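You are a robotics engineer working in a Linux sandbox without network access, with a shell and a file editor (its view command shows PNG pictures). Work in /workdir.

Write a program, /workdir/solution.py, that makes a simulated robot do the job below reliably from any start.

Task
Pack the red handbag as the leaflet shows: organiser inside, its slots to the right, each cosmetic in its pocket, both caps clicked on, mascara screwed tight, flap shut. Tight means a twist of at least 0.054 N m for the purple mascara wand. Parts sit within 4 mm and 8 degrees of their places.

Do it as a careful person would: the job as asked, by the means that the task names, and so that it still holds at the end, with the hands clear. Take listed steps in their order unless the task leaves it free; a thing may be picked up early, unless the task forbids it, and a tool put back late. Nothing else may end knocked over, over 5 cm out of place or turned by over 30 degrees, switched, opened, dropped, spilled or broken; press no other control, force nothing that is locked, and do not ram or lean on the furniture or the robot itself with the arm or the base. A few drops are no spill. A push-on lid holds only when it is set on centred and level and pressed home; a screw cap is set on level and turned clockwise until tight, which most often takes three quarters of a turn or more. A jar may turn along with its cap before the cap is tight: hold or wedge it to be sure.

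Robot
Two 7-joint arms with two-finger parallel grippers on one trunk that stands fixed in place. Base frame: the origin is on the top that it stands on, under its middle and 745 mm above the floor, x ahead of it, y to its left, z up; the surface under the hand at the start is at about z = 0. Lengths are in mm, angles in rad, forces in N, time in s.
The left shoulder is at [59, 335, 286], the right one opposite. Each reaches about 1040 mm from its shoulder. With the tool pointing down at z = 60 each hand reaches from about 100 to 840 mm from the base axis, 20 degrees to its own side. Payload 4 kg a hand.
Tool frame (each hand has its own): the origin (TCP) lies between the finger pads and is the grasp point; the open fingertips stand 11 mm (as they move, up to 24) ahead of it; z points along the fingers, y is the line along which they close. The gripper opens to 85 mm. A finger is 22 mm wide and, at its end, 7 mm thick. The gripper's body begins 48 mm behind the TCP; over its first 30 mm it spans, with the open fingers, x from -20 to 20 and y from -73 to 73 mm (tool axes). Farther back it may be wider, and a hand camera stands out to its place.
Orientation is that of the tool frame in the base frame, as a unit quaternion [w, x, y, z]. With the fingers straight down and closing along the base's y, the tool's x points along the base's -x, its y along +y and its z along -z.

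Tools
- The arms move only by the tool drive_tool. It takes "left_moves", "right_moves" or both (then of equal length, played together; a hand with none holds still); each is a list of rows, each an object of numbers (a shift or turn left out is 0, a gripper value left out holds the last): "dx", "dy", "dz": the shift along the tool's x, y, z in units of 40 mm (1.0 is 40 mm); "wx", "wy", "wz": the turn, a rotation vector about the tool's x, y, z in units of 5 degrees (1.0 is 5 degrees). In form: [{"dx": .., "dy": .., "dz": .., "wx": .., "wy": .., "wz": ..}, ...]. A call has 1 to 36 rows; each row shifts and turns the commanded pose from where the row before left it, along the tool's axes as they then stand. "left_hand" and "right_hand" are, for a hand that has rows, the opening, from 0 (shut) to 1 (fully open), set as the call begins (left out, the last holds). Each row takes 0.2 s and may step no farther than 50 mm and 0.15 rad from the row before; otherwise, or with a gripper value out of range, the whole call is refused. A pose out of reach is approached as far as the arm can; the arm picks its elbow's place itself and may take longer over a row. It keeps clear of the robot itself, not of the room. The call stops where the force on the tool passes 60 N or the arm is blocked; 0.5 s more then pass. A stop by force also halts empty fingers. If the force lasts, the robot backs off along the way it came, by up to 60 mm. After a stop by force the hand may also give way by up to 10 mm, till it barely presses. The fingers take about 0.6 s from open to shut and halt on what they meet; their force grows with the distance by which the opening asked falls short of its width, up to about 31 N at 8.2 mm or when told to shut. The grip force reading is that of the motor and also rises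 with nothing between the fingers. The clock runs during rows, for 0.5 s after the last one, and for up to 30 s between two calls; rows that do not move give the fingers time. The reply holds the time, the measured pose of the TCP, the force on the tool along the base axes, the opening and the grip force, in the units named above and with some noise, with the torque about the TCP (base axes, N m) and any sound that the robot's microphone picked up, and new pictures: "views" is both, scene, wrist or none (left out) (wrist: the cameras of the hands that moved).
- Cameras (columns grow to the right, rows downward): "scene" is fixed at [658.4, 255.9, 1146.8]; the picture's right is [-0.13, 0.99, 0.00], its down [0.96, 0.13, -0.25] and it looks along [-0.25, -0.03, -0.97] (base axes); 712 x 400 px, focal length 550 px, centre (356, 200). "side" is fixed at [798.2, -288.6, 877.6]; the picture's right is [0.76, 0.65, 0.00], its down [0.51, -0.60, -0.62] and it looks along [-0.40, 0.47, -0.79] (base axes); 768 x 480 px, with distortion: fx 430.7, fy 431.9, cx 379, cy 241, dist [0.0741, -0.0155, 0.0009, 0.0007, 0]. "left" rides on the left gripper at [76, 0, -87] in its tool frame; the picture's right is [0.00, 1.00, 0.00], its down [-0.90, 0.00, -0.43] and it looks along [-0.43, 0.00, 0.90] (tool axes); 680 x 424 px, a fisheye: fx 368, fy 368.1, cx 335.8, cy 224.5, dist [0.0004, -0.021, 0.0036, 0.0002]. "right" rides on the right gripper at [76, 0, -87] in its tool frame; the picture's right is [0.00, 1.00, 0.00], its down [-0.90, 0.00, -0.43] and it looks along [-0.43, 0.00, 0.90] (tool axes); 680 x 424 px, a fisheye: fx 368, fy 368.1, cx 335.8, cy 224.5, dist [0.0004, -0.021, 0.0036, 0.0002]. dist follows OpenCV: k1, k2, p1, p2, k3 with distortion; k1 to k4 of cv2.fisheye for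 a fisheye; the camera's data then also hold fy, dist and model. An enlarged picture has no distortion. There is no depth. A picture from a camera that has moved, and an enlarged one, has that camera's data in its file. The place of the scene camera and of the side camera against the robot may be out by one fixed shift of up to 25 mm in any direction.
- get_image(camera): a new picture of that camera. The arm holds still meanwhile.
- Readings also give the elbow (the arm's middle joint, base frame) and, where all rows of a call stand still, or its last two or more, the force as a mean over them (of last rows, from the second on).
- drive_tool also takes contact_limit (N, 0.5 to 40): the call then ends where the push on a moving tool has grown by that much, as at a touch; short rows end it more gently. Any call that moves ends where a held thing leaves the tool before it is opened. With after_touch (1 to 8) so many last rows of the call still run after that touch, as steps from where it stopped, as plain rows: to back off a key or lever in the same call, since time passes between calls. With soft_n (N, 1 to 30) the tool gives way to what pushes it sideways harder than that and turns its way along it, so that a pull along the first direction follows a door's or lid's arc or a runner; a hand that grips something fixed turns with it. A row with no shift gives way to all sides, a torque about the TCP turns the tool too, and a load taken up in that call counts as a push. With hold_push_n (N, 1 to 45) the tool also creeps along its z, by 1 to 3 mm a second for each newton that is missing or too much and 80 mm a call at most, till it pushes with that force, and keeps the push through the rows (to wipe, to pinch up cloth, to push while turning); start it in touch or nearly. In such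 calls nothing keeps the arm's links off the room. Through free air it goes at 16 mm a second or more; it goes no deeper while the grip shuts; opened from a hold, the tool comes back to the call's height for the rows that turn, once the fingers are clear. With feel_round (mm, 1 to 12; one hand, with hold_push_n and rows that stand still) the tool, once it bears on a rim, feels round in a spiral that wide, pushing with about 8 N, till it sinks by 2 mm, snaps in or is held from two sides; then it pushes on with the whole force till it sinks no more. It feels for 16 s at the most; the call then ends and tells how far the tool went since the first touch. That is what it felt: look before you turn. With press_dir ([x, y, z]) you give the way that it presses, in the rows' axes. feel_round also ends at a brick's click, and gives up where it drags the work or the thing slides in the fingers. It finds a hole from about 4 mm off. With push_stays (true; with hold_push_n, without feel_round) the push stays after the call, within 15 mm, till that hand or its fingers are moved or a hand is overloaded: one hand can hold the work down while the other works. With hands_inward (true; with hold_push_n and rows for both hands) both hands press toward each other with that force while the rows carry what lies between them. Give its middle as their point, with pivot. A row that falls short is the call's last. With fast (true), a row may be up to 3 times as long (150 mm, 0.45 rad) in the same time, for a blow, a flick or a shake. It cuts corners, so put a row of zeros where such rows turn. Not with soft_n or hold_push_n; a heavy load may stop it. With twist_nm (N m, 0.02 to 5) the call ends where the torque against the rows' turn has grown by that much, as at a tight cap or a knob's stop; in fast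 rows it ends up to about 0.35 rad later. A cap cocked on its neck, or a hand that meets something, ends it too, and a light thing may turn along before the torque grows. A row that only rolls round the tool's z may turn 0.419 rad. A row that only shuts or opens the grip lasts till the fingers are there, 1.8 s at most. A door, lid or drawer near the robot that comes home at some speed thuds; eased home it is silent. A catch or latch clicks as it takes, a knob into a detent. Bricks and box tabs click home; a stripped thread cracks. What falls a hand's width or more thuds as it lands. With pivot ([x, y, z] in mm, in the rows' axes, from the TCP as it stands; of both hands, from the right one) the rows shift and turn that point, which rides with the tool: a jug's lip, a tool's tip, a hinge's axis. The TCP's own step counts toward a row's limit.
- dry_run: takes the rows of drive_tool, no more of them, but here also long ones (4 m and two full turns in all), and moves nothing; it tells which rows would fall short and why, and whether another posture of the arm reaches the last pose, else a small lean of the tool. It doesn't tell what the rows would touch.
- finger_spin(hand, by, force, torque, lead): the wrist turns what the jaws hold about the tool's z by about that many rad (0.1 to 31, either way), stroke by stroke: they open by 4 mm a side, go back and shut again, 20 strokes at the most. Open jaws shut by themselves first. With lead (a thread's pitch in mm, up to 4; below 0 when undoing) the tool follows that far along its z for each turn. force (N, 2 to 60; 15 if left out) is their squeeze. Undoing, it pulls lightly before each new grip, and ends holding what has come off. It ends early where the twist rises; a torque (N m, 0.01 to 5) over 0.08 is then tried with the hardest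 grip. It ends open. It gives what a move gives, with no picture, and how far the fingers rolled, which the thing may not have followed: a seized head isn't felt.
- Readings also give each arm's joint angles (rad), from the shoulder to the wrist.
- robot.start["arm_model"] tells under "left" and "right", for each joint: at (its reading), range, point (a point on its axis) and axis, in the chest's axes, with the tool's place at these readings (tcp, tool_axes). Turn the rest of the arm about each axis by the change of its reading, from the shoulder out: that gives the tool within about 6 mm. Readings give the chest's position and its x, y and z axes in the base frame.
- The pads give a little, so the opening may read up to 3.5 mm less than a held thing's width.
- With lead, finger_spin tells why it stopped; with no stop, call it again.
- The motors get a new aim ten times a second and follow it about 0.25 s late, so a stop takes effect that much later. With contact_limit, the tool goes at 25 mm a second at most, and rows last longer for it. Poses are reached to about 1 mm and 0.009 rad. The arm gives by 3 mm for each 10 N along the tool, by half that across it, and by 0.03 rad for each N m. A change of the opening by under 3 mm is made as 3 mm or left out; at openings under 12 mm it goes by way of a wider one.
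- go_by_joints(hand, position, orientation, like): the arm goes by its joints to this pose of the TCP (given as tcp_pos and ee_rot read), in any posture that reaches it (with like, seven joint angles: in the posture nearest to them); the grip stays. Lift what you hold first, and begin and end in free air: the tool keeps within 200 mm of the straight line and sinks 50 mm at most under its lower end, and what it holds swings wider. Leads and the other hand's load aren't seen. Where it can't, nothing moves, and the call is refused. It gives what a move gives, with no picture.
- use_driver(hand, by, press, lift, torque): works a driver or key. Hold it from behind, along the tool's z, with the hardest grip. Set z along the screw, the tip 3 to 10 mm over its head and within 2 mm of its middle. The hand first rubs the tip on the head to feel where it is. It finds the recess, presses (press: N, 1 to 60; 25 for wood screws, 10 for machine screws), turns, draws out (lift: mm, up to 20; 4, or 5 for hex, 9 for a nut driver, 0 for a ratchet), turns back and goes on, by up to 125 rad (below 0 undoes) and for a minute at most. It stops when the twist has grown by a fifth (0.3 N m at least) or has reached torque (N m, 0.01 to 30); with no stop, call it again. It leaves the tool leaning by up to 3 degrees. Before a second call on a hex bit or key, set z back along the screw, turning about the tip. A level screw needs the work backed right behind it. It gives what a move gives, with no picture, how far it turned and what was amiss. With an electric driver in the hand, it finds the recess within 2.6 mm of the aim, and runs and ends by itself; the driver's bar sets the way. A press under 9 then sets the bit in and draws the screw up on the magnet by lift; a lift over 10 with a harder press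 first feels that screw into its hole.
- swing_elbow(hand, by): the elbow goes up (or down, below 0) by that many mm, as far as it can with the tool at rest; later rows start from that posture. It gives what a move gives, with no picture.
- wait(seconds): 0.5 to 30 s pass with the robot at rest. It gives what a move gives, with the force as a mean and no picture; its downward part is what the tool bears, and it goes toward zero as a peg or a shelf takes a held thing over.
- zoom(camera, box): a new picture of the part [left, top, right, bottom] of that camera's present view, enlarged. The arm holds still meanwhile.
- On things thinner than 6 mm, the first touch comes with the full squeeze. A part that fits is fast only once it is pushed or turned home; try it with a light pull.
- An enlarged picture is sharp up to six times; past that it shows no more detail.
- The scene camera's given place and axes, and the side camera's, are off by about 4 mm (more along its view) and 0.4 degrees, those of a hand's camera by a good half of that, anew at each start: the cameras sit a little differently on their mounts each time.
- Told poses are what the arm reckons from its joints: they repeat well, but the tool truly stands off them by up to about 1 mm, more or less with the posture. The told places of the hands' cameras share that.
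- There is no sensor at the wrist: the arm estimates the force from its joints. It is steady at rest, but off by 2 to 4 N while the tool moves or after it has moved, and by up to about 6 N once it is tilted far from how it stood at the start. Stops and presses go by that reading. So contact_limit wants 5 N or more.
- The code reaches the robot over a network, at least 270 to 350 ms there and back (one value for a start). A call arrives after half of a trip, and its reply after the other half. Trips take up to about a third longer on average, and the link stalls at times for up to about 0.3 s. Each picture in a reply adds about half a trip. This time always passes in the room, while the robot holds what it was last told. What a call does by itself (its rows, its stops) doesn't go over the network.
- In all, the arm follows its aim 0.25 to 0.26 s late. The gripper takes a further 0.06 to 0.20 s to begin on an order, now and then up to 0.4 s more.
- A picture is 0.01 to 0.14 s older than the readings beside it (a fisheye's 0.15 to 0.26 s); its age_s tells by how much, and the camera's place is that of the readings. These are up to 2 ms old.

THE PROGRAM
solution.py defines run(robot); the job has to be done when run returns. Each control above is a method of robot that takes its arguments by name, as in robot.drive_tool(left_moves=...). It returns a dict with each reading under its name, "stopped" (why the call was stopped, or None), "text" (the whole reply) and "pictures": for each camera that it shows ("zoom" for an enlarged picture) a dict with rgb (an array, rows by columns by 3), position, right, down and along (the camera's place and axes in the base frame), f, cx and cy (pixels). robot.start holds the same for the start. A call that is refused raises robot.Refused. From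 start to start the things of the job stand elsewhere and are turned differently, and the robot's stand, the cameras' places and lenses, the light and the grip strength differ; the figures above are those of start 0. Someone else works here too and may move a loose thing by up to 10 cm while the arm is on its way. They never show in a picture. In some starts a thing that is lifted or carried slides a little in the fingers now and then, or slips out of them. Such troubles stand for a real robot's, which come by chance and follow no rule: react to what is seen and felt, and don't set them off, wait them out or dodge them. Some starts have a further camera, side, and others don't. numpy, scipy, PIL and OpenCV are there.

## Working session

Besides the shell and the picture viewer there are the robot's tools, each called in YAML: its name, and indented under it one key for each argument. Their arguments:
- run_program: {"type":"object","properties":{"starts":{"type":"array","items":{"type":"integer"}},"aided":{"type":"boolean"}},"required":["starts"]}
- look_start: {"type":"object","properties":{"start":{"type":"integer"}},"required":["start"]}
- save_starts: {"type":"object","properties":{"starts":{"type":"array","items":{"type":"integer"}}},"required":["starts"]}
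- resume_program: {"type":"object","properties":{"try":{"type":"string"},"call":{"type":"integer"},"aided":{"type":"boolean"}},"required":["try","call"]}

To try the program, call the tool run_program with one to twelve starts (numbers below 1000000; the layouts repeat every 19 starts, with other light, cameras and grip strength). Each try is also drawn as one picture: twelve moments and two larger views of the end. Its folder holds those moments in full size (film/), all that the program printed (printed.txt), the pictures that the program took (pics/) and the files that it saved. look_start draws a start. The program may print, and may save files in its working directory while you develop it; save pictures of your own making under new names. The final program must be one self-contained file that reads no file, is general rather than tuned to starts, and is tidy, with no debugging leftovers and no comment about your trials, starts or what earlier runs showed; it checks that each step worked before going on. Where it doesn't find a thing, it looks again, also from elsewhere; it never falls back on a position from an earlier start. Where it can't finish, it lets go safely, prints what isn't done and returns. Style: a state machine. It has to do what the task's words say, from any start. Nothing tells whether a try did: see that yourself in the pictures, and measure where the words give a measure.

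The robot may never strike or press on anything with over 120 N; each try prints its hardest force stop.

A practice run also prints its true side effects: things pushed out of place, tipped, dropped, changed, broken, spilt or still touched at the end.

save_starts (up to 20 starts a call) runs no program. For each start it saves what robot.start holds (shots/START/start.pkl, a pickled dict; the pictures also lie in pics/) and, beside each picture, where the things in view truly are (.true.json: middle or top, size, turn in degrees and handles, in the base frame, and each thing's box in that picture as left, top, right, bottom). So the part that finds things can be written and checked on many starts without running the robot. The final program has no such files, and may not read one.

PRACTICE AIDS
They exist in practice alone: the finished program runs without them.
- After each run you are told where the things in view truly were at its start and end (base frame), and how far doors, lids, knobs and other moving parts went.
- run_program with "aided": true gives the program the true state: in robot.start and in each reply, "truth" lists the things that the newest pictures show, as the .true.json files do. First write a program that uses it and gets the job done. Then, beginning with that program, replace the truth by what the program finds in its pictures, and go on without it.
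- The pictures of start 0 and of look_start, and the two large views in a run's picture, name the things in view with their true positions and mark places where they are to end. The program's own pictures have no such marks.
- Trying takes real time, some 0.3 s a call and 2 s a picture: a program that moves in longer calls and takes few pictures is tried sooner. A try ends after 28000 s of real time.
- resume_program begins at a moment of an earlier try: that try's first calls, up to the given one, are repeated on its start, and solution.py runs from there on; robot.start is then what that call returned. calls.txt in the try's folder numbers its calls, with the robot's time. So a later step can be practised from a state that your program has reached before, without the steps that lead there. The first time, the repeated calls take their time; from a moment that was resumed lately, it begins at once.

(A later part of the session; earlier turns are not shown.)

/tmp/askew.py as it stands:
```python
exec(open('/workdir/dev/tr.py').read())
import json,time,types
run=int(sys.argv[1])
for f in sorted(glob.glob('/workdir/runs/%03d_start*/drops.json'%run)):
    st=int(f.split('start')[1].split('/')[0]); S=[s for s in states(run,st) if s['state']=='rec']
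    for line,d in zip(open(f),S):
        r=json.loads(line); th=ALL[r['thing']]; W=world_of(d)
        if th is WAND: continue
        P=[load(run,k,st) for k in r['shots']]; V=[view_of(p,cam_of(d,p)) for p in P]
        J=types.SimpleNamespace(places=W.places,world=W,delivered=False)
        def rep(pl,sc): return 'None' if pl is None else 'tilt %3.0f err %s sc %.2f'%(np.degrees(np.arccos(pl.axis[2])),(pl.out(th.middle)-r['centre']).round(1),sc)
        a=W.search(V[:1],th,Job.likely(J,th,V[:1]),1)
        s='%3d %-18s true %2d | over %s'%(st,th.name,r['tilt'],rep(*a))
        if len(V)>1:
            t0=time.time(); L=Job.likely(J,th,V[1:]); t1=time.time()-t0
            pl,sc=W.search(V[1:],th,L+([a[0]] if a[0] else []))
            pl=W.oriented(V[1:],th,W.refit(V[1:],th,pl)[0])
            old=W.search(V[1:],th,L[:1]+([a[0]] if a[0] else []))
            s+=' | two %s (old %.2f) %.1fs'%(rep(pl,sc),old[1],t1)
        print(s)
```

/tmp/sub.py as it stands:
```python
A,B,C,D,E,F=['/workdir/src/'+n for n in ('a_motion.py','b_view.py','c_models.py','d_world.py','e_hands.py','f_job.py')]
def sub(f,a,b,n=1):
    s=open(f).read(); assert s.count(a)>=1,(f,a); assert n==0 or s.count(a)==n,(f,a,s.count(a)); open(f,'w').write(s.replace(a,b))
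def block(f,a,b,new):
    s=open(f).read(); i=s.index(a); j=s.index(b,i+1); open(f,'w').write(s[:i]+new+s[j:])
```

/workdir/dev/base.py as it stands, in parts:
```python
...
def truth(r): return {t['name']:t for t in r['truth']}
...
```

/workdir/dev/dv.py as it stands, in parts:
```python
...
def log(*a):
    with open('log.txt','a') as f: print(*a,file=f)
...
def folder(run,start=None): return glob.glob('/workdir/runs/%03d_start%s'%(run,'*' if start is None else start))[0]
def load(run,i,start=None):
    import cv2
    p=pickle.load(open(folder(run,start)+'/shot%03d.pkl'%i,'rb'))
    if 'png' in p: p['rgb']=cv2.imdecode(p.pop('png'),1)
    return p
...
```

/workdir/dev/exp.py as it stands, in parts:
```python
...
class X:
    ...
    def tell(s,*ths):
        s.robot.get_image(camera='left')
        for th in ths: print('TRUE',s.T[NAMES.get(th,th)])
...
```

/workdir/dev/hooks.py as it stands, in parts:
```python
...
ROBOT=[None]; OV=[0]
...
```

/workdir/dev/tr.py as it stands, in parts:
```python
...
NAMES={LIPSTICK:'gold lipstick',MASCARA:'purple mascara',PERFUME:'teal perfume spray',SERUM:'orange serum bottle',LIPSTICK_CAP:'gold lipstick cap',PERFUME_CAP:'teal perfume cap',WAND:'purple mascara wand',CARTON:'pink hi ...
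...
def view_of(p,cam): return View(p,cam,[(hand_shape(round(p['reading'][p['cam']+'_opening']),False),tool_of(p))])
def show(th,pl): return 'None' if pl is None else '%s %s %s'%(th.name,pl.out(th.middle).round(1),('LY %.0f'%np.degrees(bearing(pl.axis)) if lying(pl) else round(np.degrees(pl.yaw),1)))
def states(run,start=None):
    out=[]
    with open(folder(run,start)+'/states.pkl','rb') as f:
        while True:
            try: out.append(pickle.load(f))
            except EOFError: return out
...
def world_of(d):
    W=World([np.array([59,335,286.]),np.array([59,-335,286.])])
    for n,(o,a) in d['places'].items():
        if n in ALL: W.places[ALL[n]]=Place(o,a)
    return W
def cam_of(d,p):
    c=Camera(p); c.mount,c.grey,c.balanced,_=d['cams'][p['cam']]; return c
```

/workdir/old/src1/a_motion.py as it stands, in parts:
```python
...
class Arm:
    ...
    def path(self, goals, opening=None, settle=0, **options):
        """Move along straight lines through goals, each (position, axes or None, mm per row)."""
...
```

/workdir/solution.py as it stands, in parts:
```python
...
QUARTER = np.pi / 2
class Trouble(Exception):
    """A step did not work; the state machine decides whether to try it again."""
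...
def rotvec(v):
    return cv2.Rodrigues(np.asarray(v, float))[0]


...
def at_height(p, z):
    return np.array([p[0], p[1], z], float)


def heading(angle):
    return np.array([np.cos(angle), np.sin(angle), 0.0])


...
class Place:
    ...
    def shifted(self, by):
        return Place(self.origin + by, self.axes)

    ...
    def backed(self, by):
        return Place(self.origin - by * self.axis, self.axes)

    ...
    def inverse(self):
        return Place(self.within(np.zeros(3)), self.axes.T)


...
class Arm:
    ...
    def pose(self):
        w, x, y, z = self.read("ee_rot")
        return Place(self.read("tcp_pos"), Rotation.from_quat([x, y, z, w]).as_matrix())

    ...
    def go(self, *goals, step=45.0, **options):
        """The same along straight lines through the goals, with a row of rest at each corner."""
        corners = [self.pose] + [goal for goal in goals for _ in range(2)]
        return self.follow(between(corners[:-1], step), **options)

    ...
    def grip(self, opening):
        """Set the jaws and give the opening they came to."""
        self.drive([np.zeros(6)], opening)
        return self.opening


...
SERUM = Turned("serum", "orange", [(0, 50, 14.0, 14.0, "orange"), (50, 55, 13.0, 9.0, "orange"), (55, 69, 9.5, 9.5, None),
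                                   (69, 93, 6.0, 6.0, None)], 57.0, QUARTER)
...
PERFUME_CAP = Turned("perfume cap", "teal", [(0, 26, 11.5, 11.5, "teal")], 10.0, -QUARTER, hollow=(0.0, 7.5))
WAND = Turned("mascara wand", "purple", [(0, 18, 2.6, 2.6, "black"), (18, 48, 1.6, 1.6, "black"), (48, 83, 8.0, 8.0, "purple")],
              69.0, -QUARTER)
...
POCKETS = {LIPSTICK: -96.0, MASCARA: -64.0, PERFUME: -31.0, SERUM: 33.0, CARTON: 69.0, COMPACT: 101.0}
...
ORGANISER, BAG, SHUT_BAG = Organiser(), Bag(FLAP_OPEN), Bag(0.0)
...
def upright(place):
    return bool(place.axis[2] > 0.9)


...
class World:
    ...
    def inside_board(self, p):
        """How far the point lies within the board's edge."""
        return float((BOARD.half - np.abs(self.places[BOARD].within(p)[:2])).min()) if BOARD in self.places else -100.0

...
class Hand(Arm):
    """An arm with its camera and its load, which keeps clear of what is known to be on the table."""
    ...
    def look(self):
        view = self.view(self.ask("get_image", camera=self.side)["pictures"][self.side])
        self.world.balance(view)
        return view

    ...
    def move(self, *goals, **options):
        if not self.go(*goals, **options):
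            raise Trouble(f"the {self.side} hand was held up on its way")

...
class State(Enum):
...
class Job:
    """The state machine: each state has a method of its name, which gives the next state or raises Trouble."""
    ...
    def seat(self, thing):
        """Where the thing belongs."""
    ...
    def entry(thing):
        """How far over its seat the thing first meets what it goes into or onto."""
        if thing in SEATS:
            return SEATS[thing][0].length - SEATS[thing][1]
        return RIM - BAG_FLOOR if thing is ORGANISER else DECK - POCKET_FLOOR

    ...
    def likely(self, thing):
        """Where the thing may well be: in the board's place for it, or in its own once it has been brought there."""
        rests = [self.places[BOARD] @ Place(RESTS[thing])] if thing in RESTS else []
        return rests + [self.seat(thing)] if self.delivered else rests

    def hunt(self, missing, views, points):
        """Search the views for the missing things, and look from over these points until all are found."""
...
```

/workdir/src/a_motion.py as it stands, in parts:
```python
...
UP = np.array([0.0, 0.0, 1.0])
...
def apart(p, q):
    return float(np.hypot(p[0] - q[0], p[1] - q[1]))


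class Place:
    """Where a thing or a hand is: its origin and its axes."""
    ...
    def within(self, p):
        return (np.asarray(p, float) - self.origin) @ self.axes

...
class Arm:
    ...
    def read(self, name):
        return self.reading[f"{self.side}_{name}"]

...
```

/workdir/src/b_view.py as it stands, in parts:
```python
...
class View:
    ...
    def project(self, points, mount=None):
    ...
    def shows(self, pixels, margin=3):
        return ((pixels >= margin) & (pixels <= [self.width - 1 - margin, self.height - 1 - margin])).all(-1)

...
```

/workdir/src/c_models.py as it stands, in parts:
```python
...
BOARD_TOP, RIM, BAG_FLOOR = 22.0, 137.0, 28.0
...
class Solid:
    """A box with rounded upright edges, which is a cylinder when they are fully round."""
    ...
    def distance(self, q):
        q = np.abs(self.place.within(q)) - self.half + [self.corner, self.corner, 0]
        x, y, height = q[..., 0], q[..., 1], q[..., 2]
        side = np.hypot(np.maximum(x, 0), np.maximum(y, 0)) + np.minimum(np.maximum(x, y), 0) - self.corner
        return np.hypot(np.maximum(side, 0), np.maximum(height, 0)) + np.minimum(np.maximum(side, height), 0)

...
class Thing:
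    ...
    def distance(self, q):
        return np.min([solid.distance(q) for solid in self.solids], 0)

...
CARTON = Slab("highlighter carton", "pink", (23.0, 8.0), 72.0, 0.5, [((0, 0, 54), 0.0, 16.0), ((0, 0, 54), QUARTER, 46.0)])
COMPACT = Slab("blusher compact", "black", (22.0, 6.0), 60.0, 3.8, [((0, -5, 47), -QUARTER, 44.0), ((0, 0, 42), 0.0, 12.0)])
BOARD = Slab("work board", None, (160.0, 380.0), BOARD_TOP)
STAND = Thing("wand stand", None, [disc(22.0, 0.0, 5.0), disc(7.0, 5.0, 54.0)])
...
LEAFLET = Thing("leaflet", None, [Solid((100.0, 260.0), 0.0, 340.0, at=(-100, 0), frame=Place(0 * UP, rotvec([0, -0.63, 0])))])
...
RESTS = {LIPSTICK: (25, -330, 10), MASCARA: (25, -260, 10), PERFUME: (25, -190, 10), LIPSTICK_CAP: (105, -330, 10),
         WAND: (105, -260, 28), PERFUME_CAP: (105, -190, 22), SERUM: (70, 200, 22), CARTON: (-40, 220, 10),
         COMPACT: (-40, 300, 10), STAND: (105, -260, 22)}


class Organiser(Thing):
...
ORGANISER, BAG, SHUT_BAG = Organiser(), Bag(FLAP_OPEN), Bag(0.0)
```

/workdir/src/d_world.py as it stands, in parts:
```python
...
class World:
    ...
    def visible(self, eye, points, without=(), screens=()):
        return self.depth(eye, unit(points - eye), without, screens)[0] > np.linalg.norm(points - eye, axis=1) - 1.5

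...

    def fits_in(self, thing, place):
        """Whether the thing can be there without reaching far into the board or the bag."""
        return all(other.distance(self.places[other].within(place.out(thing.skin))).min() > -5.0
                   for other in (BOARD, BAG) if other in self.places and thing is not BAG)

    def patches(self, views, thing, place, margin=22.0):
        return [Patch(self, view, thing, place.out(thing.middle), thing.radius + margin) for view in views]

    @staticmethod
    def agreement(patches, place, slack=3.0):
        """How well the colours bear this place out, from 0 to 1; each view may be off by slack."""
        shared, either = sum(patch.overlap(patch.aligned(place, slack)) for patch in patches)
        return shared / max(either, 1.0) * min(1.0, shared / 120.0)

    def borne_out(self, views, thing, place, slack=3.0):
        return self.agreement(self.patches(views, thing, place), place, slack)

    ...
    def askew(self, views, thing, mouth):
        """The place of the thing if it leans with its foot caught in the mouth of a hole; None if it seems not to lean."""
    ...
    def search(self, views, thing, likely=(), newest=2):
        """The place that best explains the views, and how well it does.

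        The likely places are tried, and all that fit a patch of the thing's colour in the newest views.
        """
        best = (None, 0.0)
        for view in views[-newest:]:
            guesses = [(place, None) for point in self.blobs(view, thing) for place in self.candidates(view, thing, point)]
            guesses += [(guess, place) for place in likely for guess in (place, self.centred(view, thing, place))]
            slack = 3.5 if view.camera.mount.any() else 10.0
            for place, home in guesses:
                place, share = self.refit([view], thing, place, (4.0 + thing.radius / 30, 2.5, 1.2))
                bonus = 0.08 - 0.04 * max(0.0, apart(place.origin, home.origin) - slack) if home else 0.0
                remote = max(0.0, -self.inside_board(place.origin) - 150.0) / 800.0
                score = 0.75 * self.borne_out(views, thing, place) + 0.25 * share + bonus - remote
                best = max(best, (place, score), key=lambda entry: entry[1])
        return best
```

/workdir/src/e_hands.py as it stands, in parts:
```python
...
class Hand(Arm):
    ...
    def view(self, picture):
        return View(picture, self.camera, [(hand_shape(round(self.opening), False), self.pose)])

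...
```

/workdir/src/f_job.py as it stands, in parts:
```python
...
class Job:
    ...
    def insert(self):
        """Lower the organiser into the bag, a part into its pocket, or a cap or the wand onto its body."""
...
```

```bash
cd /workdir && cat > /tmp/fp.py <<'E'
import sys; sys.path.insert(0,'/workdir/dev')
import dv
if sys.argv[1]=='old':
    import glob
    dv.source=lambda *p:'\n\n'.join(open(f).read() for f in sorted(glob.glob('/workdir/old/src_066/*.py')))
exec(open('/workdir/dev/tr.py').read())
import re
out=[]; half=int(sys.argv[2]); n=0
for fo in sorted(glob.glob('/workdir/runs/0[4-6]*/states.pkl')):
    run,st=map(int,re.findall(r'(\d+)_start(\d+)',fo)[0])
    if run not in (49,55,61,67): continue
    S=states(run,st); L=open(folder(run,st)+'/log.txt').read()
    for call,k,cam in re.findall(r'#(\d+) shot (\d+) (\w+)',L):
        if cam not in('left','right'): continue
        prev=[s for s in S if s['call']<=int(call)]
        if run==67: prev=[s for s in S if s['call']>=int(call) and s['state']=='rec'][:1] if prev and prev[-1]['calibrated'] else []
        if not prev or not prev[-1]['calibrated']: continue
        p=load(run,int(k),st)
        if p.get('model')!='fisheye': continue
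        t=[t for t in p['truth'] or [] if t['name']==NAMES[COMPACT]]
        d=prev[-1]; W=world_of(d); v=view_of(p,cam_of(d,p))
        if run<63: W.places[LEAFLET]=W.places[BOARD]@Place([-200,300,0])
        if not v.camera.balanced or 'blusher compact' in d['packed']: continue
        c=np.array(t[0]['centre'],float) if t else np.array([9e3,0,0])
        home=apart(c,W.places[BOARD].out(RESTS[COMPACT]))<12 and c[2]>38
        if home and d['thing']!='blusher compact' and int(k)%3: continue
        n+=1
        if n%2!=half: continue
        W.places.pop(COMPACT,None)
        pl,sc=W.search([v],COMPACT,[],1); m=pl and pl.out(COMPACT.middle)
        out.append((run,st,int(k),home,d['thing']=='blusher compact',t and t[0]['tilt'],round(float(sc),2),pl and round(apart(m,c)),pl and W.places[BOARD].within(m).round().tolist()))
pickle.dump(out,open('/tmp/fp_%s%d.pkl'%(sys.argv[1],half),'wb'))
E
cat > /tmp/fp2.py <<'E'
import pickle,sys
from collections import Counter
R={n:sorted(sum((pickle.load(open('/tmp/fp_%s%d.pkl'%(n,h),'rb')) for h in (0,1)),[])) for n in sys.argv[1:]}
def kind(o): return 'none' if o[6]<=.55 else 'true' if o[7]<35 else 'FALSE'
for n,O in R.items(): print(n,Counter((('home' if o[3] else 'away'),kind(o)) for o in O))
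for os_ in zip(*R.values()):
    if len({kind(o) for o in os_})>1 and kind(os_[0])!='FALSE' or kind(os_[-1])=='FALSE': print(os_[0][:6],[(kind(o),)+o[6:] for o in os_])
E
python3 - <<'E'
exec(open('/tmp/sub.py').read())
block(D,'    def fits_in(','    def patches(','''    def fits_in(self, thing, place):
        """Whether the thing can be there without reaching far into the board or through the bag's wall."""
        skin = place.out(thing.skin)
        if thing is BAG or BAG not in self.places:
            return True
        low = self.places[BAG].within(skin[skin[:, 2] < RIM])
        sides = BAG.inside.distance(low * [1, 1, 0] + RIM * UP)
        straddles = (sides < -5.0).any() and (sides > 8.0).any()
        return not straddles and BOARD.distance(self.places[BOARD].within(skin)).min() > -5.0

    def hidden(self, view, thing, place):
        """The share of the thing that the view would not show."""
        skin = place.out(thing.skin)
        return 1.0 - (self.visible(view.eye, skin, [thing], view.screens) & view.shows(view.project(skin))).mean()

''')
sub(D,'''                score = 0.75 * self.borne_out(views, thing, place) + 0.25 * share + bonus - remote
''','''                if thing.colour == "black" and not home:  # The shadow behind another thing looks like a part of it.
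                    bonus = -0.6 * min(self.hidden(other, thing, place) for other in views)
                score = 0.75 * self.borne_out(views, thing, place) + 0.25 * share + bonus - remote
''')
sub(C,'''         COMPACT: (-40, 300, 10), STAND: (105, -260, 22)}
''','''         COMPACT: (-40, 300, 10), STAND: (105, -260, 22)}
BOARD.solids += [Solid(slab.half + 2.5, 0.0, BOARD_TOP + 0.1, 0.0, "black", RESTS[slab][:2]) for slab in (CARTON, COMPACT)]
''')
E
for n in old new; do (python3 /tmp/fp.py $n 0 & python3 /tmp/fp.py $n 1; wait); done; python3 /tmp/fp2.py old new
```

```text
old Counter({('home', 'none'): 40, ('home', 'FALSE'): 30, ('away', 'FALSE'): 29, ('away', 'true'): 24, ('away', 'none'): 18, ('home', 'true'): 14})
new Counter({('home', 'none'): 59, ('away', 'none'): 35, ('away', 'true'): 28, ('home', 'true'): 18, ('away', 'FALSE'): 8, ('home', 'FALSE'): 7})
(49, 96, 54, np.False_, True, 90) [('FALSE', 0.65, 450, [27.0, -152.0, 52.0]), ('FALSE', 0.58, 98, [-42.0, 195.0, 52.0])]
(49, 105, 27, np.True_, False, 0) [('FALSE', 0.8, 429, [-306.0, -41.0, 22.0]), ('FALSE', 0.65, 429, [-306.0, -41.0, 22.0])]
(49, 105, 33, np.True_, False, 0) [('FALSE', 0.8, 432, [-309.0, -42.0, 22.0]), ('FALSE', 0.67, 432, [-309.0, -42.0, 22.0])]
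(55, 3, 57, np.True_, False, 0) [('FALSE', 0.57, 105, [-40.0, 195.0, 52.0]), ('FALSE', 0.56, 106, [-40.0, 194.0, 52.0])]
(55, 132, 88, False, True, 18) [('true', 0.58, 8, [-24.0, 231.0, 28.0]), ('none', 0.43, 3, [-16.0, 238.0, 52.0])]
(55, 132, 92, False, True, 18) [('FALSE', 0.91, 738, [-340.0, -429.0, 22.0]), ('FALSE', 0.72, 142, [-57.0, 99.0, 52.0])]
(55, 132, 95, False, True, 18) [('FALSE', 0.97, 289, [237.0, 370.0, 22.0]), ('FALSE', 0.56, 299, [240.0, 386.0, 6.0])]
(61, 168, 42, np.True_, False, 0) [('true', 0.93, 15, [-43.0, 314.0, 28.0]), ('none', 0.5, 16, [-43.0, 315.0, 28.0])]
(61, 168, 54, np.True_, False, 0) [('true', 0.6, 6, [-38.0, 293.0, 52.0]), ('none', 0.28, 205, [-154.0, 128.0, 44.0])]
(61, 168, 60, np.True_, False, 0) [('FALSE', 0.71, 413, [-305.0, -18.0, 22.0]), ('FALSE', 0.58, 415, [-300.0, -25.0, 30.0])]
(61, 168, 84, np.True_, False, 0) [('FALSE', 0.67, 394, [-300.0, 2.0, 6.0]), ('FALSE', 0.62, 413, [-301.0, -23.0, 22.0])]
(61, 168, 87, np.True_, False, 0) [('FALSE', 0.63, 354, [-89.0, -52.0, 44.0]), ('FALSE', 0.57, 354, [-89.0, -52.0, 44.0])]
(61, 173, 12, np.True_, False, 0) [('FALSE', 0.57, 107, [-43.0, 193.0, 44.0]), ('FALSE', 0.57, 107, [-43.0, 193.0, 44.0])]
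(61, 175, 58, False, True, 90) [('FALSE', 0.8, 169, [-43.0, 60.0, 28.0]), ('FALSE', 0.72, 160, [-53.0, 73.0, 44.0])]
(61, 175, 59, False, True, 90) [('FALSE', 0.63, 45, [-33.0, 195.0, 44.0]), ('FALSE', 0.61, 46, [-34.0, 194.0, 52.0])]
(61, 175, 62, False, True, 90) [('FALSE', 0.68, 46, [-40.0, 204.0, 52.0]), ('FALSE', 0.69, 45, [-40.0, 205.0, 52.0])]
(61, 175, 65, False, True, 90) [('FALSE', 0.61, 38, [-36.0, 214.0, 28.0]), ('FALSE', 0.58, 42, [-32.0, 197.0, 44.0])]
(67, 2, 24, False, False, 90) [('FALSE', 0.6, 565, [90.0, -291.0, 52.0]), ('FALSE', 0.59, 565, [90.0, -291.0, 52.0])]
```

```bash
cd /workdir && python3 - <<'E'
exec(open('/tmp/sub.py').read())
block(D,'    def fits_in(','    def hidden(','''    def fits_in(self, thing, place):
        """Whether the thing can be there without reaching far into the board or through the bag's wall."""
        if thing is BAG:
            return True
        skin = place.out(thing.skin)
        sides = BAG.inside.distance(self.places[BAG].within(skin[skin[:, 2] < RIM]) * [1, 1, 0] + RIM * UP)
        straddles = (sides < -5.0).any() and (sides > 8.0).any()
        return not straddles and BOARD.distance(self.places[BOARD].within(skin)).min() > -5.0

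''')
block(F,'    def likely(self, thing, views):','    def hunt(','''    def likely(self, thing, views):
        """Where the thing may well be: in the board's place for it, or in its own once it has been brought there.

        After a trouble it may also stand askew in the mouth of either, which takes two views to tell.
        """
        homes = [(self.places[BOARD] @ Place(RESTS[thing]), BOARD_TOP - RESTS[thing][2])] if thing in RESTS else []
        homes += [(self.seat(thing), self.entry(thing) * (thing in POCKETS))] if self.delivered else []
        mouths = [home.shifted(depth * UP) for home, depth in homes if depth > 0 and self.troubles and len(views) > 1]
        return [home for home, _ in homes] + list(filter(None, (self.world.askew(views, thing, mouth) for mouth in mouths)))

''')
E
sed -i 's/delivered=False)/delivered=False,troubles=1)/' /tmp/askew.py
cat > dev/sol_chaos2.py <<'E'
exec(open('/workdir/dev/hooks.py').read())
_take=Hand.take
DONE=set(); RNG=[None]
def take(self,th,width):
    _take(self,th,width)
    if RNG[0] is None: RNG[0]=np.random.default_rng(int(abs(ROBOT[0].start['pictures']['scene']['position'][0])*1000)+SEED)
    r=RNG[0]; rest=self.world.places[th]; pose=self.pose
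    first=th not in DONE; DONE.add(th)
    if not first or r.uniform()>ODDS.get(th,0.8): return
    w=rest.origin[2]<12 and upright(rest) and self.world.inside_board(rest.origin)>0 and r.uniform()<WEDGE
    if w:
        up=r.uniform(6,9.5); az=r.uniform(0,7)
        if isinstance(th,Slab): az=rest.yaw+QUARTER*r.choice([0,2,0,2,1,3])
        mouth=Place(at_height(rest.origin,BOARD_TOP)); ang=r.uniform(.2,.4)
        p1=pose.shifted(up*UP); p2=mouth@Place(0*UP,rotvec(ang*heading(az)))@mouth.inverse()@p1
        self.move(p1,step=5.); self.go(p2,step=3.,contact_limit=8.)
    else:
        if not upright(rest): return
        up=r.uniform(13,70); ang=abs(r.normal(0,.05))
        p1=pose.shifted(up*UP); self.move(p1,Place(p1.origin+np.r_[r.normal(0,1.2,2),0],rotvec(ang*heading(r.uniform(0,7)))@p1.axes),step=15.)
    self.thing=None; self.grip(min(85,self.width+40.)); ROBOT[0].wait(seconds=1.0); self.go(self.pose.backed(70.),step=30.)
    self.look(); t=ROBOT[0].truth[NAMES[th]]
    log('CHAOS dropped',th.name,w,t); raise Trouble(f"CHAOS {th.name} tilt {t['tilt']}")
Hand.take=take
def screw(self):
    self.packed.append(WAND); return State.CHOOSE
Job.screw=screw
STOP=lambda job,name:name=='shut'
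SEED,WEDGE,ODDS=1,0.55,{ORGANISER:0,WAND:.2,SERUM:.3,PERFUME_CAP:.2,COMPACT:1,CARTON:1}
run=dev_run
E
cp dev/sol_chaos2.py solution.py
```

```text
(no output)
```

run_program:
  starts: [198,2,5,10,14,16]
  aided: true

```text
start 198: the program ran to its end; ended at 805 s after 440 calls; force stops 0; side effects: none; picture: runs/068_start198/film.png
truly, at the start (base frame, mm): red handbag middle [343.0, 310.0, 80.0], turned 86.0 degrees; beige organiser middle [221.0, 59.0, 72.0], turned 86.0 degrees; gold lipstick middle [336.0, -21.0, 46.0], turned 86.0 degrees; purple mascara middle [340.0, 49.0, 41.0], turned 86.0 degrees; teal perfume spray middle [345.0, 119.0, 50.0], turned 86.0 degrees; orange serum bottle middle [417.0, 505.0, 69.0], turned 86.0 degrees; pink highlighter carton middle [308.0, 533.0, 46.0], turned 86.0 degrees; black blusher compact middle [314.0, 612.0, 40.0], turned 86.0 degrees; gold lipstick cap middle [415.0, -26.0, 31.0], turned 86.0 degrees; purple mascara wand middle [420.0, 44.0, 70.0], turned 86.0 degrees; teal perfume cap middle [425.0, 114.0, 35.0], turned 86.0 degrees; steel wand stand middle [420.0, 44.0, 49.0], turned 86.0 degrees; red handbag flap middle [233.0, 317.0, 163.0], turned to 172.0 degrees (shut 0.0, open 172.0); white work board middle [333.0, 310.0, 11.0], turned 86.0 degrees
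truly, at the end (base frame, mm): red handbag middle [343.0, 306.0, 80.0], turned 87.0 degrees; beige organiser middle [343.0, 306.0, 78.0], turned 87.0 degrees; gold lipstick middle [337.0, 209.0, 71.0], turned 137.0 degrees; purple mascara middle [339.0, 242.0, 66.0], turned 124.0 degrees; teal perfume spray middle [341.0, 275.0, 75.0], turned 87.0 degrees; orange serum bottle middle [345.0, 339.0, 82.0], turned 73.0 degrees; pink highlighter carton middle [347.0, 375.0, 71.0], turned 87.0 degrees; black blusher compact middle [349.0, 407.0, 65.0], turned 87.0 degrees; gold lipstick cap middle [337.0, 209.0, 90.0], turned 99.0 degrees; purple mascara wand middle [339.0, 242.0, 95.0], turned 135.0 degrees; teal perfume cap middle [341.0, 275.0, 108.0], turned 73.0 degrees; red handbag flap middle [233.0, 313.0, 163.0], turned to 172.0 degrees (shut 0.0, open 172.0); white work board middle [333.0, 310.0, 11.0], turned 86.0 degrees; steel wand stand middle [420.0, 44.0, 49.0], turned 86.0 degrees
truly, parts that move: red handbag flap turns from 0 (shut) to 172 (open) degrees: 172 at the start, 172 to 172 on the way, 172 at the end
grasp: CHAOS perfume tilt 16
grasp: CHAOS mascara tilt 11
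grasp: the lipstick slipped out of the fingers
grasp: CHAOS perfume cap tilt 0
grasp: CHAOS mascara wand tilt 0
grasp: CHAOS blusher compact tilt 22
grasp: CHAOS highlighter carton tilt 14
grasp: CHAOS serum tilt 0

start 2: the program ran to its end; ended at 843 s after 440 calls; force stops 1, the hardest at 60 N; side effects: none; picture: runs/068_start2/film.png
truly, at the start (base frame, mm): red handbag middle [366.0, 314.0, 80.0], turned 91.0 degrees; beige organiser middle [264.0, 55.0, 72.0], turned 91.0 degrees; gold lipstick middle [385.0, -15.0, 46.0], turned 91.0 degrees; purple mascara middle [384.0, 55.0, 41.0], turned 91.0 degrees; teal perfume spray middle [383.0, 125.0, 50.0], turned 91.0 degrees; orange serum bottle middle [423.0, 515.0, 69.0], turned 91.0 degrees; pink highlighter carton middle [313.0, 534.0, 46.0], turned 91.0 degrees; black blusher compact middle [312.0, 614.0, 40.0], turned 91.0 degrees; gold lipstick cap middle [481.0, -76.0, 10.0], turned -66.0 degrees; purple mascara wand middle [464.0, 56.0, 70.0], turned 91.0 degrees; teal perfume cap middle [463.0, 126.0, 35.0], turned 91.0 degrees; red handbag flap middle [256.0, 313.0, 163.0], turned to 172.0 degrees (shut 0.0, open 172.0); steel wand stand middle [464.0, 56.0, 49.0], turned 91.0 degrees; white work board middle [356.0, 314.0, 11.0], turned 91.0 degrees
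truly, at the end (base frame, mm): red handbag middle [366.0, 315.0, 80.0], turned 91.0 degrees; beige organiser middle [366.0, 315.0, 78.0], turned 91.0 degrees; gold lipstick middle [368.0, 218.0, 71.0], turned -23.0 degrees; purple mascara middle [367.0, 251.0, 66.0], turned 54.0 degrees; teal perfume spray middle [367.0, 283.0, 75.0], turned 91.0 degrees; orange serum bottle middle [366.0, 349.0, 82.0], turned 77.0 degrees; pink highlighter carton middle [365.0, 384.0, 71.0], turned 91.0 degrees; black blusher compact middle [364.0, 416.0, 65.0], turned 92.0 degrees; gold lipstick cap middle [368.0, 218.0, 90.0], turned -95.0 degrees; purple mascara wand middle [367.0, 251.0, 95.0], turned 91.0 degrees; teal perfume cap middle [367.0, 283.0, 109.0], turned 91.0 degrees; red handbag flap middle [256.0, 313.0, 163.0], turned to 172.0 degrees (shut 0.0, open 172.0); white work board middle [356.0, 314.0, 11.0], turned 91.0 degrees; steel wand stand middle [463.0, 56.0, 49.0], turned 91.0 degrees
truly, parts that move: red handbag flap turns from 0 (shut) to 172 (open) degrees: 172 at the start, 172 to 172 on the way, 172 at the end
grasp: CHAOS mascara tilt 90
grasp: CHAOS lipstick tilt 90
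set_down: go_by_joints was refused: it found no way there; nothing moved
grasp: CHAOS blusher compact tilt 17
grasp: CHAOS highlighter carton tilt 22
grasp: CHAOS serum tilt 0

start 5: the program ran to its end; ended at 1034 s after 512 calls; force stops 0; side effects: none; picture: runs/068_start5/film.png
truly, at the start (base frame, mm): red handbag middle [368.0, 296.0, 80.0], turned 91.0 degrees; beige organiser middle [270.0, 36.0, 72.0], turned 91.0 degrees; gold lipstick middle [192.0, 40.0, 36.0], turned -35.0 degrees; purple mascara middle [390.0, 37.0, 41.0], turned 91.0 degrees; teal perfume spray middle [138.0, 142.0, 11.0], turned 78.0 degrees; orange serum bottle middle [423.0, 498.0, 69.0], turned 91.0 degrees; pink highlighter carton middle [312.0, 515.0, 46.0], turned 91.0 degrees; black blusher compact middle [310.0, 595.0, 40.0], turned 91.0 degrees; gold lipstick cap middle [472.0, -31.0, 31.0], turned 91.0 degrees; purple mascara wand middle [470.0, 39.0, 70.0], turned 91.0 degrees; teal perfume cap middle [468.0, 109.0, 35.0], turned 91.0 degrees; steel wand stand middle [470.0, 39.0, 49.0], turned 91.0 degrees; red handbag flap middle [258.0, 293.0, 163.0], turned to 172.0 degrees (shut 0.0, open 172.0); white work board middle [358.0, 296.0, 11.0], turned 91.0 degrees
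truly, at the end (base frame, mm): red handbag middle [369.0, 296.0, 80.0], turned 91.0 degrees; beige organiser middle [369.0, 296.0, 78.0], turned 91.0 degrees; gold lipstick middle [371.0, 199.0, 71.0], turned 13.0 degrees; purple mascara middle [369.0, 231.0, 66.0], turned 162.0 degrees; teal perfume spray middle [370.0, 264.0, 75.0], turned -167.0 degrees; orange serum bottle middle [368.0, 329.0, 82.0], turned 78.0 degrees; pink highlighter carton middle [368.0, 364.0, 71.0], turned 91.0 degrees; black blusher compact middle [366.0, 396.0, 65.0], turned 91.0 degrees; gold lipstick cap middle [371.0, 199.0, 90.0], turned 123.0 degrees; purple mascara wand middle [369.0, 231.0, 95.0], turned 92.0 degrees; teal perfume cap middle [370.0, 264.0, 108.0], turned 91.0 degrees; red handbag flap middle [258.0, 294.0, 163.0], turned to 172.0 degrees (shut 0.0, open 172.0); white work board middle [358.0, 296.0, 11.0], turned 91.0 degrees; steel wand stand middle [470.0, 38.0, 49.0], turned 91.0 degrees
truly, parts that move: red handbag flap turns from 0 (shut) to 172 (open) degrees: 172 at the start, 172 to 172 on the way, 172 at the end
set_down: the perfume slipped out of the fingers
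grasp: the perfume is no longer where it was
grasp: the perfume slipped out of the fingers
grasp: CHAOS mascara tilt 0
grasp: the mascara slipped out of the fingers
grasp: CHAOS lipstick cap tilt 21
grasp: CHAOS blusher compact tilt 90
grasp: CHAOS highlighter carton tilt 18
grasp: CHAOS serum tilt 0

start 10: the program ran to its end; ended at 317 s after 124 calls; force stops 0; side effects: none; picture: runs/068_start10/film.png
truly, at the start (base frame, mm): red handbag middle [437.0, 191.0, 80.0], turned 44.0 degrees; beige organiser middle [178.0, 87.0, 72.0], turned 44.0 degrees; gold lipstick middle [210.0, -49.0, 46.0], turned 44.0 degrees; purple mascara middle [260.0, -1.0, 41.0], turned 44.0 degrees; teal perfume spray middle [300.0, 313.0, 40.0], turned -170.0 degrees; orange serum bottle middle [622.0, 287.0, 69.0], turned 44.0 degrees; pink highlighter carton middle [560.0, 380.0, 46.0], turned 44.0 degrees; black blusher compact middle [617.0, 435.0, 40.0], turned 44.0 degrees; gold lipstick cap middle [265.0, -107.0, 31.0], turned 44.0 degrees; purple mascara wand middle [316.0, -58.0, 70.0], turned 44.0 degrees; teal perfume cap middle [366.0, -10.0, 35.0], turned 44.0 degrees; red handbag flap middle [360.0, 270.0, 163.0], turned to 172.0 degrees (shut 0.0, open 172.0); handbag leaflet middle [289.0, 597.0, 133.0], turned 50.0 degrees; steel wand stand middle [316.0, -58.0, 49.0], turned 44.0 degrees; white work board middle [430.0, 198.0, 11.0], turned 44.0 degrees
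truly, at the end (base frame, mm): red handbag middle [437.0, 191.0, 80.0], turned 44.0 degrees; beige organiser middle [437.0, 190.0, 78.0], turned 44.0 degrees; gold lipstick middle [210.0, -49.0, 46.0], turned 44.0 degrees; purple mascara middle [260.0, -1.0, 41.0], turned 44.0 degrees; teal perfume spray middle [334.0, 346.0, 12.0], turned 134.0 degrees; orange serum bottle middle [622.0, 287.0, 69.0], turned 44.0 degrees; pink highlighter carton middle [560.0, 380.0, 46.0], turned 44.0 degrees; black blusher compact middle [617.0, 435.0, 40.0], turned 44.0 degrees; gold lipstick cap middle [265.0, -107.0, 31.0], turned 44.0 degrees; purple mascara wand middle [316.0, -58.0, 70.0], turned 44.0 degrees; teal perfume cap middle [366.0, -10.0, 35.0], turned 44.0 degrees; handbag leaflet middle [289.0, 597.0, 133.0], turned 50.0 degrees; red handbag flap middle [360.0, 270.0, 163.0], turned to 172.0 degrees (shut 0.0, open 172.0)
truly, parts that move: red handbag flap turns from 0 (shut) to 172 (open) degrees: 172 at the start, 172 to 172 on the way, 172 at the end
grasp: CHAOS perfume tilt 90
sweep: the perfume can't be pushed into the open
grasp: no hand can get at the perfume
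sweep: the perfume can't be pushed into the open
grasp: no hand can get at the perfume
sweep: the perfume can't be pushed into the open
grasp: no hand can get at the perfume
sweep: the perfume can't be pushed into the open
Not done: perfume, mascara, lipstick, perfume cap, lipstick cap, mascara wand, blusher compact, highlighter carton, serum, flap.

start 14: the program ran to its end; ended at 1169 s after 553 calls; force stops 0; side effects: none; picture: runs/068_start14/film.png
truly, at the start (base frame, mm): red handbag middle [376.0, 329.0, 80.0], turned 89.0 degrees; beige organiser middle [267.0, 73.0, 72.0], turned 89.0 degrees; gold lipstick middle [385.0, -1.0, 46.0], turned 89.0 degrees; purple mascara middle [387.0, 69.0, 41.0], turned 89.0 degrees; teal perfume spray middle [492.0, -70.0, 40.0], turned 2.0 degrees; orange serum bottle middle [439.0, 528.0, 69.0], turned 89.0 degrees; pink highlighter carton middle [329.0, 550.0, 46.0], turned 89.0 degrees; black blusher compact middle [330.0, 630.0, 40.0], turned 89.0 degrees; gold lipstick cap middle [465.0, -2.0, 31.0], turned 89.0 degrees; purple mascara wand middle [467.0, 68.0, 70.0], turned 89.0 degrees; teal perfume cap middle [468.0, 138.0, 35.0], turned 89.0 degrees; red handbag flap middle [266.0, 331.0, 163.0], turned to 172.0 degrees (shut 0.0, open 172.0); steel wand stand middle [467.0, 68.0, 49.0], turned 89.0 degrees; white work board middle [366.0, 329.0, 11.0], turned 89.0 degrees
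truly, at the end (base frame, mm): red handbag middle [376.0, 326.0, 80.0], turned 89.0 degrees; beige organiser middle [377.0, 327.0, 78.0], turned 89.0 degrees; gold lipstick middle [376.0, 230.0, 71.0], turned 123.0 degrees; purple mascara middle [375.0, 262.0, 66.0], turned 87.0 degrees; teal perfume spray middle [377.0, 296.0, 75.0], turned 169.0 degrees; orange serum bottle middle [378.0, 360.0, 82.0], turned 152.0 degrees; pink highlighter carton middle [378.0, 395.0, 71.0], turned 89.0 degrees; black blusher compact middle [377.0, 428.0, 65.0], turned 89.0 degrees; gold lipstick cap middle [376.0, 230.0, 90.0], turned 104.0 degrees; purple mascara wand middle [375.0, 262.0, 95.0], turned 89.0 degrees; teal perfume cap middle [377.0, 296.0, 108.0], turned 88.0 degrees; red handbag flap middle [266.0, 328.0, 163.0], turned to 172.0 degrees (shut 0.0, open 172.0); white work board middle [366.0, 329.0, 11.0], turned 89.0 degrees; steel wand stand middle [466.0, 68.0, 49.0], turned 89.0 degrees
truly, parts that move: red handbag flap turns from 0 (shut) to 172 (open) degrees: 172 at the start, 172 to 172 on the way, 172 at the end
grasp: CHAOS perfume tilt 90
find: the perfume is not to be seen
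grasp: no hand can get at the perfume
find: go_by_joints was refused: it found no way there; nothing moved
grasp: the left hand was held up on its way
grasp: CHAOS mascara tilt 17
grasp: CHAOS lipstick tilt 14
grasp: CHAOS lipstick cap tilt 17
grasp: CHAOS blusher compact tilt 13
grasp: CHAOS highlighter carton tilt 12
grasp: CHAOS serum tilt 90

start 16: the program ran to its end; ended at 786 s after 239 calls; force stops 0; side effects: bag perfume on the floor; picture: runs/068_start16/film.png
truly, at the start (base frame, mm): red handbag middle [355.0, 291.0, 80.0], turned 89.0 degrees; beige organiser middle [244.0, 36.0, 72.0], turned 89.0 degrees; gold lipstick middle [494.0, -106.0, 36.0], turned -125.0 degrees; purple mascara middle [364.0, 31.0, 41.0], turned 89.0 degrees; teal perfume spray middle [514.0, 154.0, 40.0], turned 125.0 degrees; orange serum bottle middle [419.0, 490.0, 69.0], turned 89.0 degrees; pink highlighter carton middle [310.0, 512.0, 46.0], turned 89.0 degrees; black blusher compact middle [311.0, 592.0, 40.0], turned 89.0 degrees; gold lipstick cap middle [420.0, -101.0, 10.0], turned 124.0 degrees; purple mascara wand middle [444.0, 29.0, 70.0], turned 89.0 degrees; teal perfume cap middle [446.0, 99.0, 35.0], turned 89.0 degrees; steel wand stand middle [444.0, 29.0, 49.0], turned 89.0 degrees; red handbag flap middle [245.0, 294.0, 163.0], turned to 172.0 degrees (shut 0.0, open 172.0); white work board middle [345.0, 292.0, 11.0], turned 89.0 degrees
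truly, at the end (base frame, mm): red handbag middle [355.0, 291.0, 80.0], turned 89.0 degrees; beige organiser middle [355.0, 291.0, 78.0], turned 89.0 degrees; gold lipstick middle [494.0, -106.0, 36.0], turned -125.0 degrees; purple mascara middle [364.0, 31.0, 41.0], turned 89.0 degrees; teal perfume spray middle [702.0, 72.0, -733.0], turned 33.0 degrees; orange serum bottle middle [419.0, 490.0, 69.0], turned 89.0 degrees; pink highlighter carton middle [310.0, 512.0, 46.0], turned 89.0 degrees; black blusher compact middle [311.0, 592.0, 40.0], turned 89.0 degrees; gold lipstick cap middle [420.0, -101.0, 10.0], turned 124.0 degrees; purple mascara wand middle [444.0, 29.0, 70.0], turned 89.0 degrees; teal perfume cap middle [446.0, 99.0, 35.0], turned 89.0 degrees; red handbag flap middle [245.0, 294.0, 163.0], turned to 172.0 degrees (shut 0.0, open 172.0); handbag leaflet middle [-11.0, 672.0, 133.0], turned 97.0 degrees
truly, parts that move: red handbag flap turns from 0 (shut) to 172 (open) degrees: 172 at the start, 172 to 172 on the way, 172 at the end
grasp: CHAOS perfume tilt 90
find: the perfume is not to be seen
find: the perfume is not to be seen
find: the perfume is not to be seen
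find: the perfume is not to be seen
find: the perfume is not to be seen
find: the perfume is not to be seen
find: the perfume is not to be seen
Not done: perfume, mascara, lipstick, perfume cap, lipstick cap, mascara wand, blusher compact, highlighter carton, serum, flap.
```

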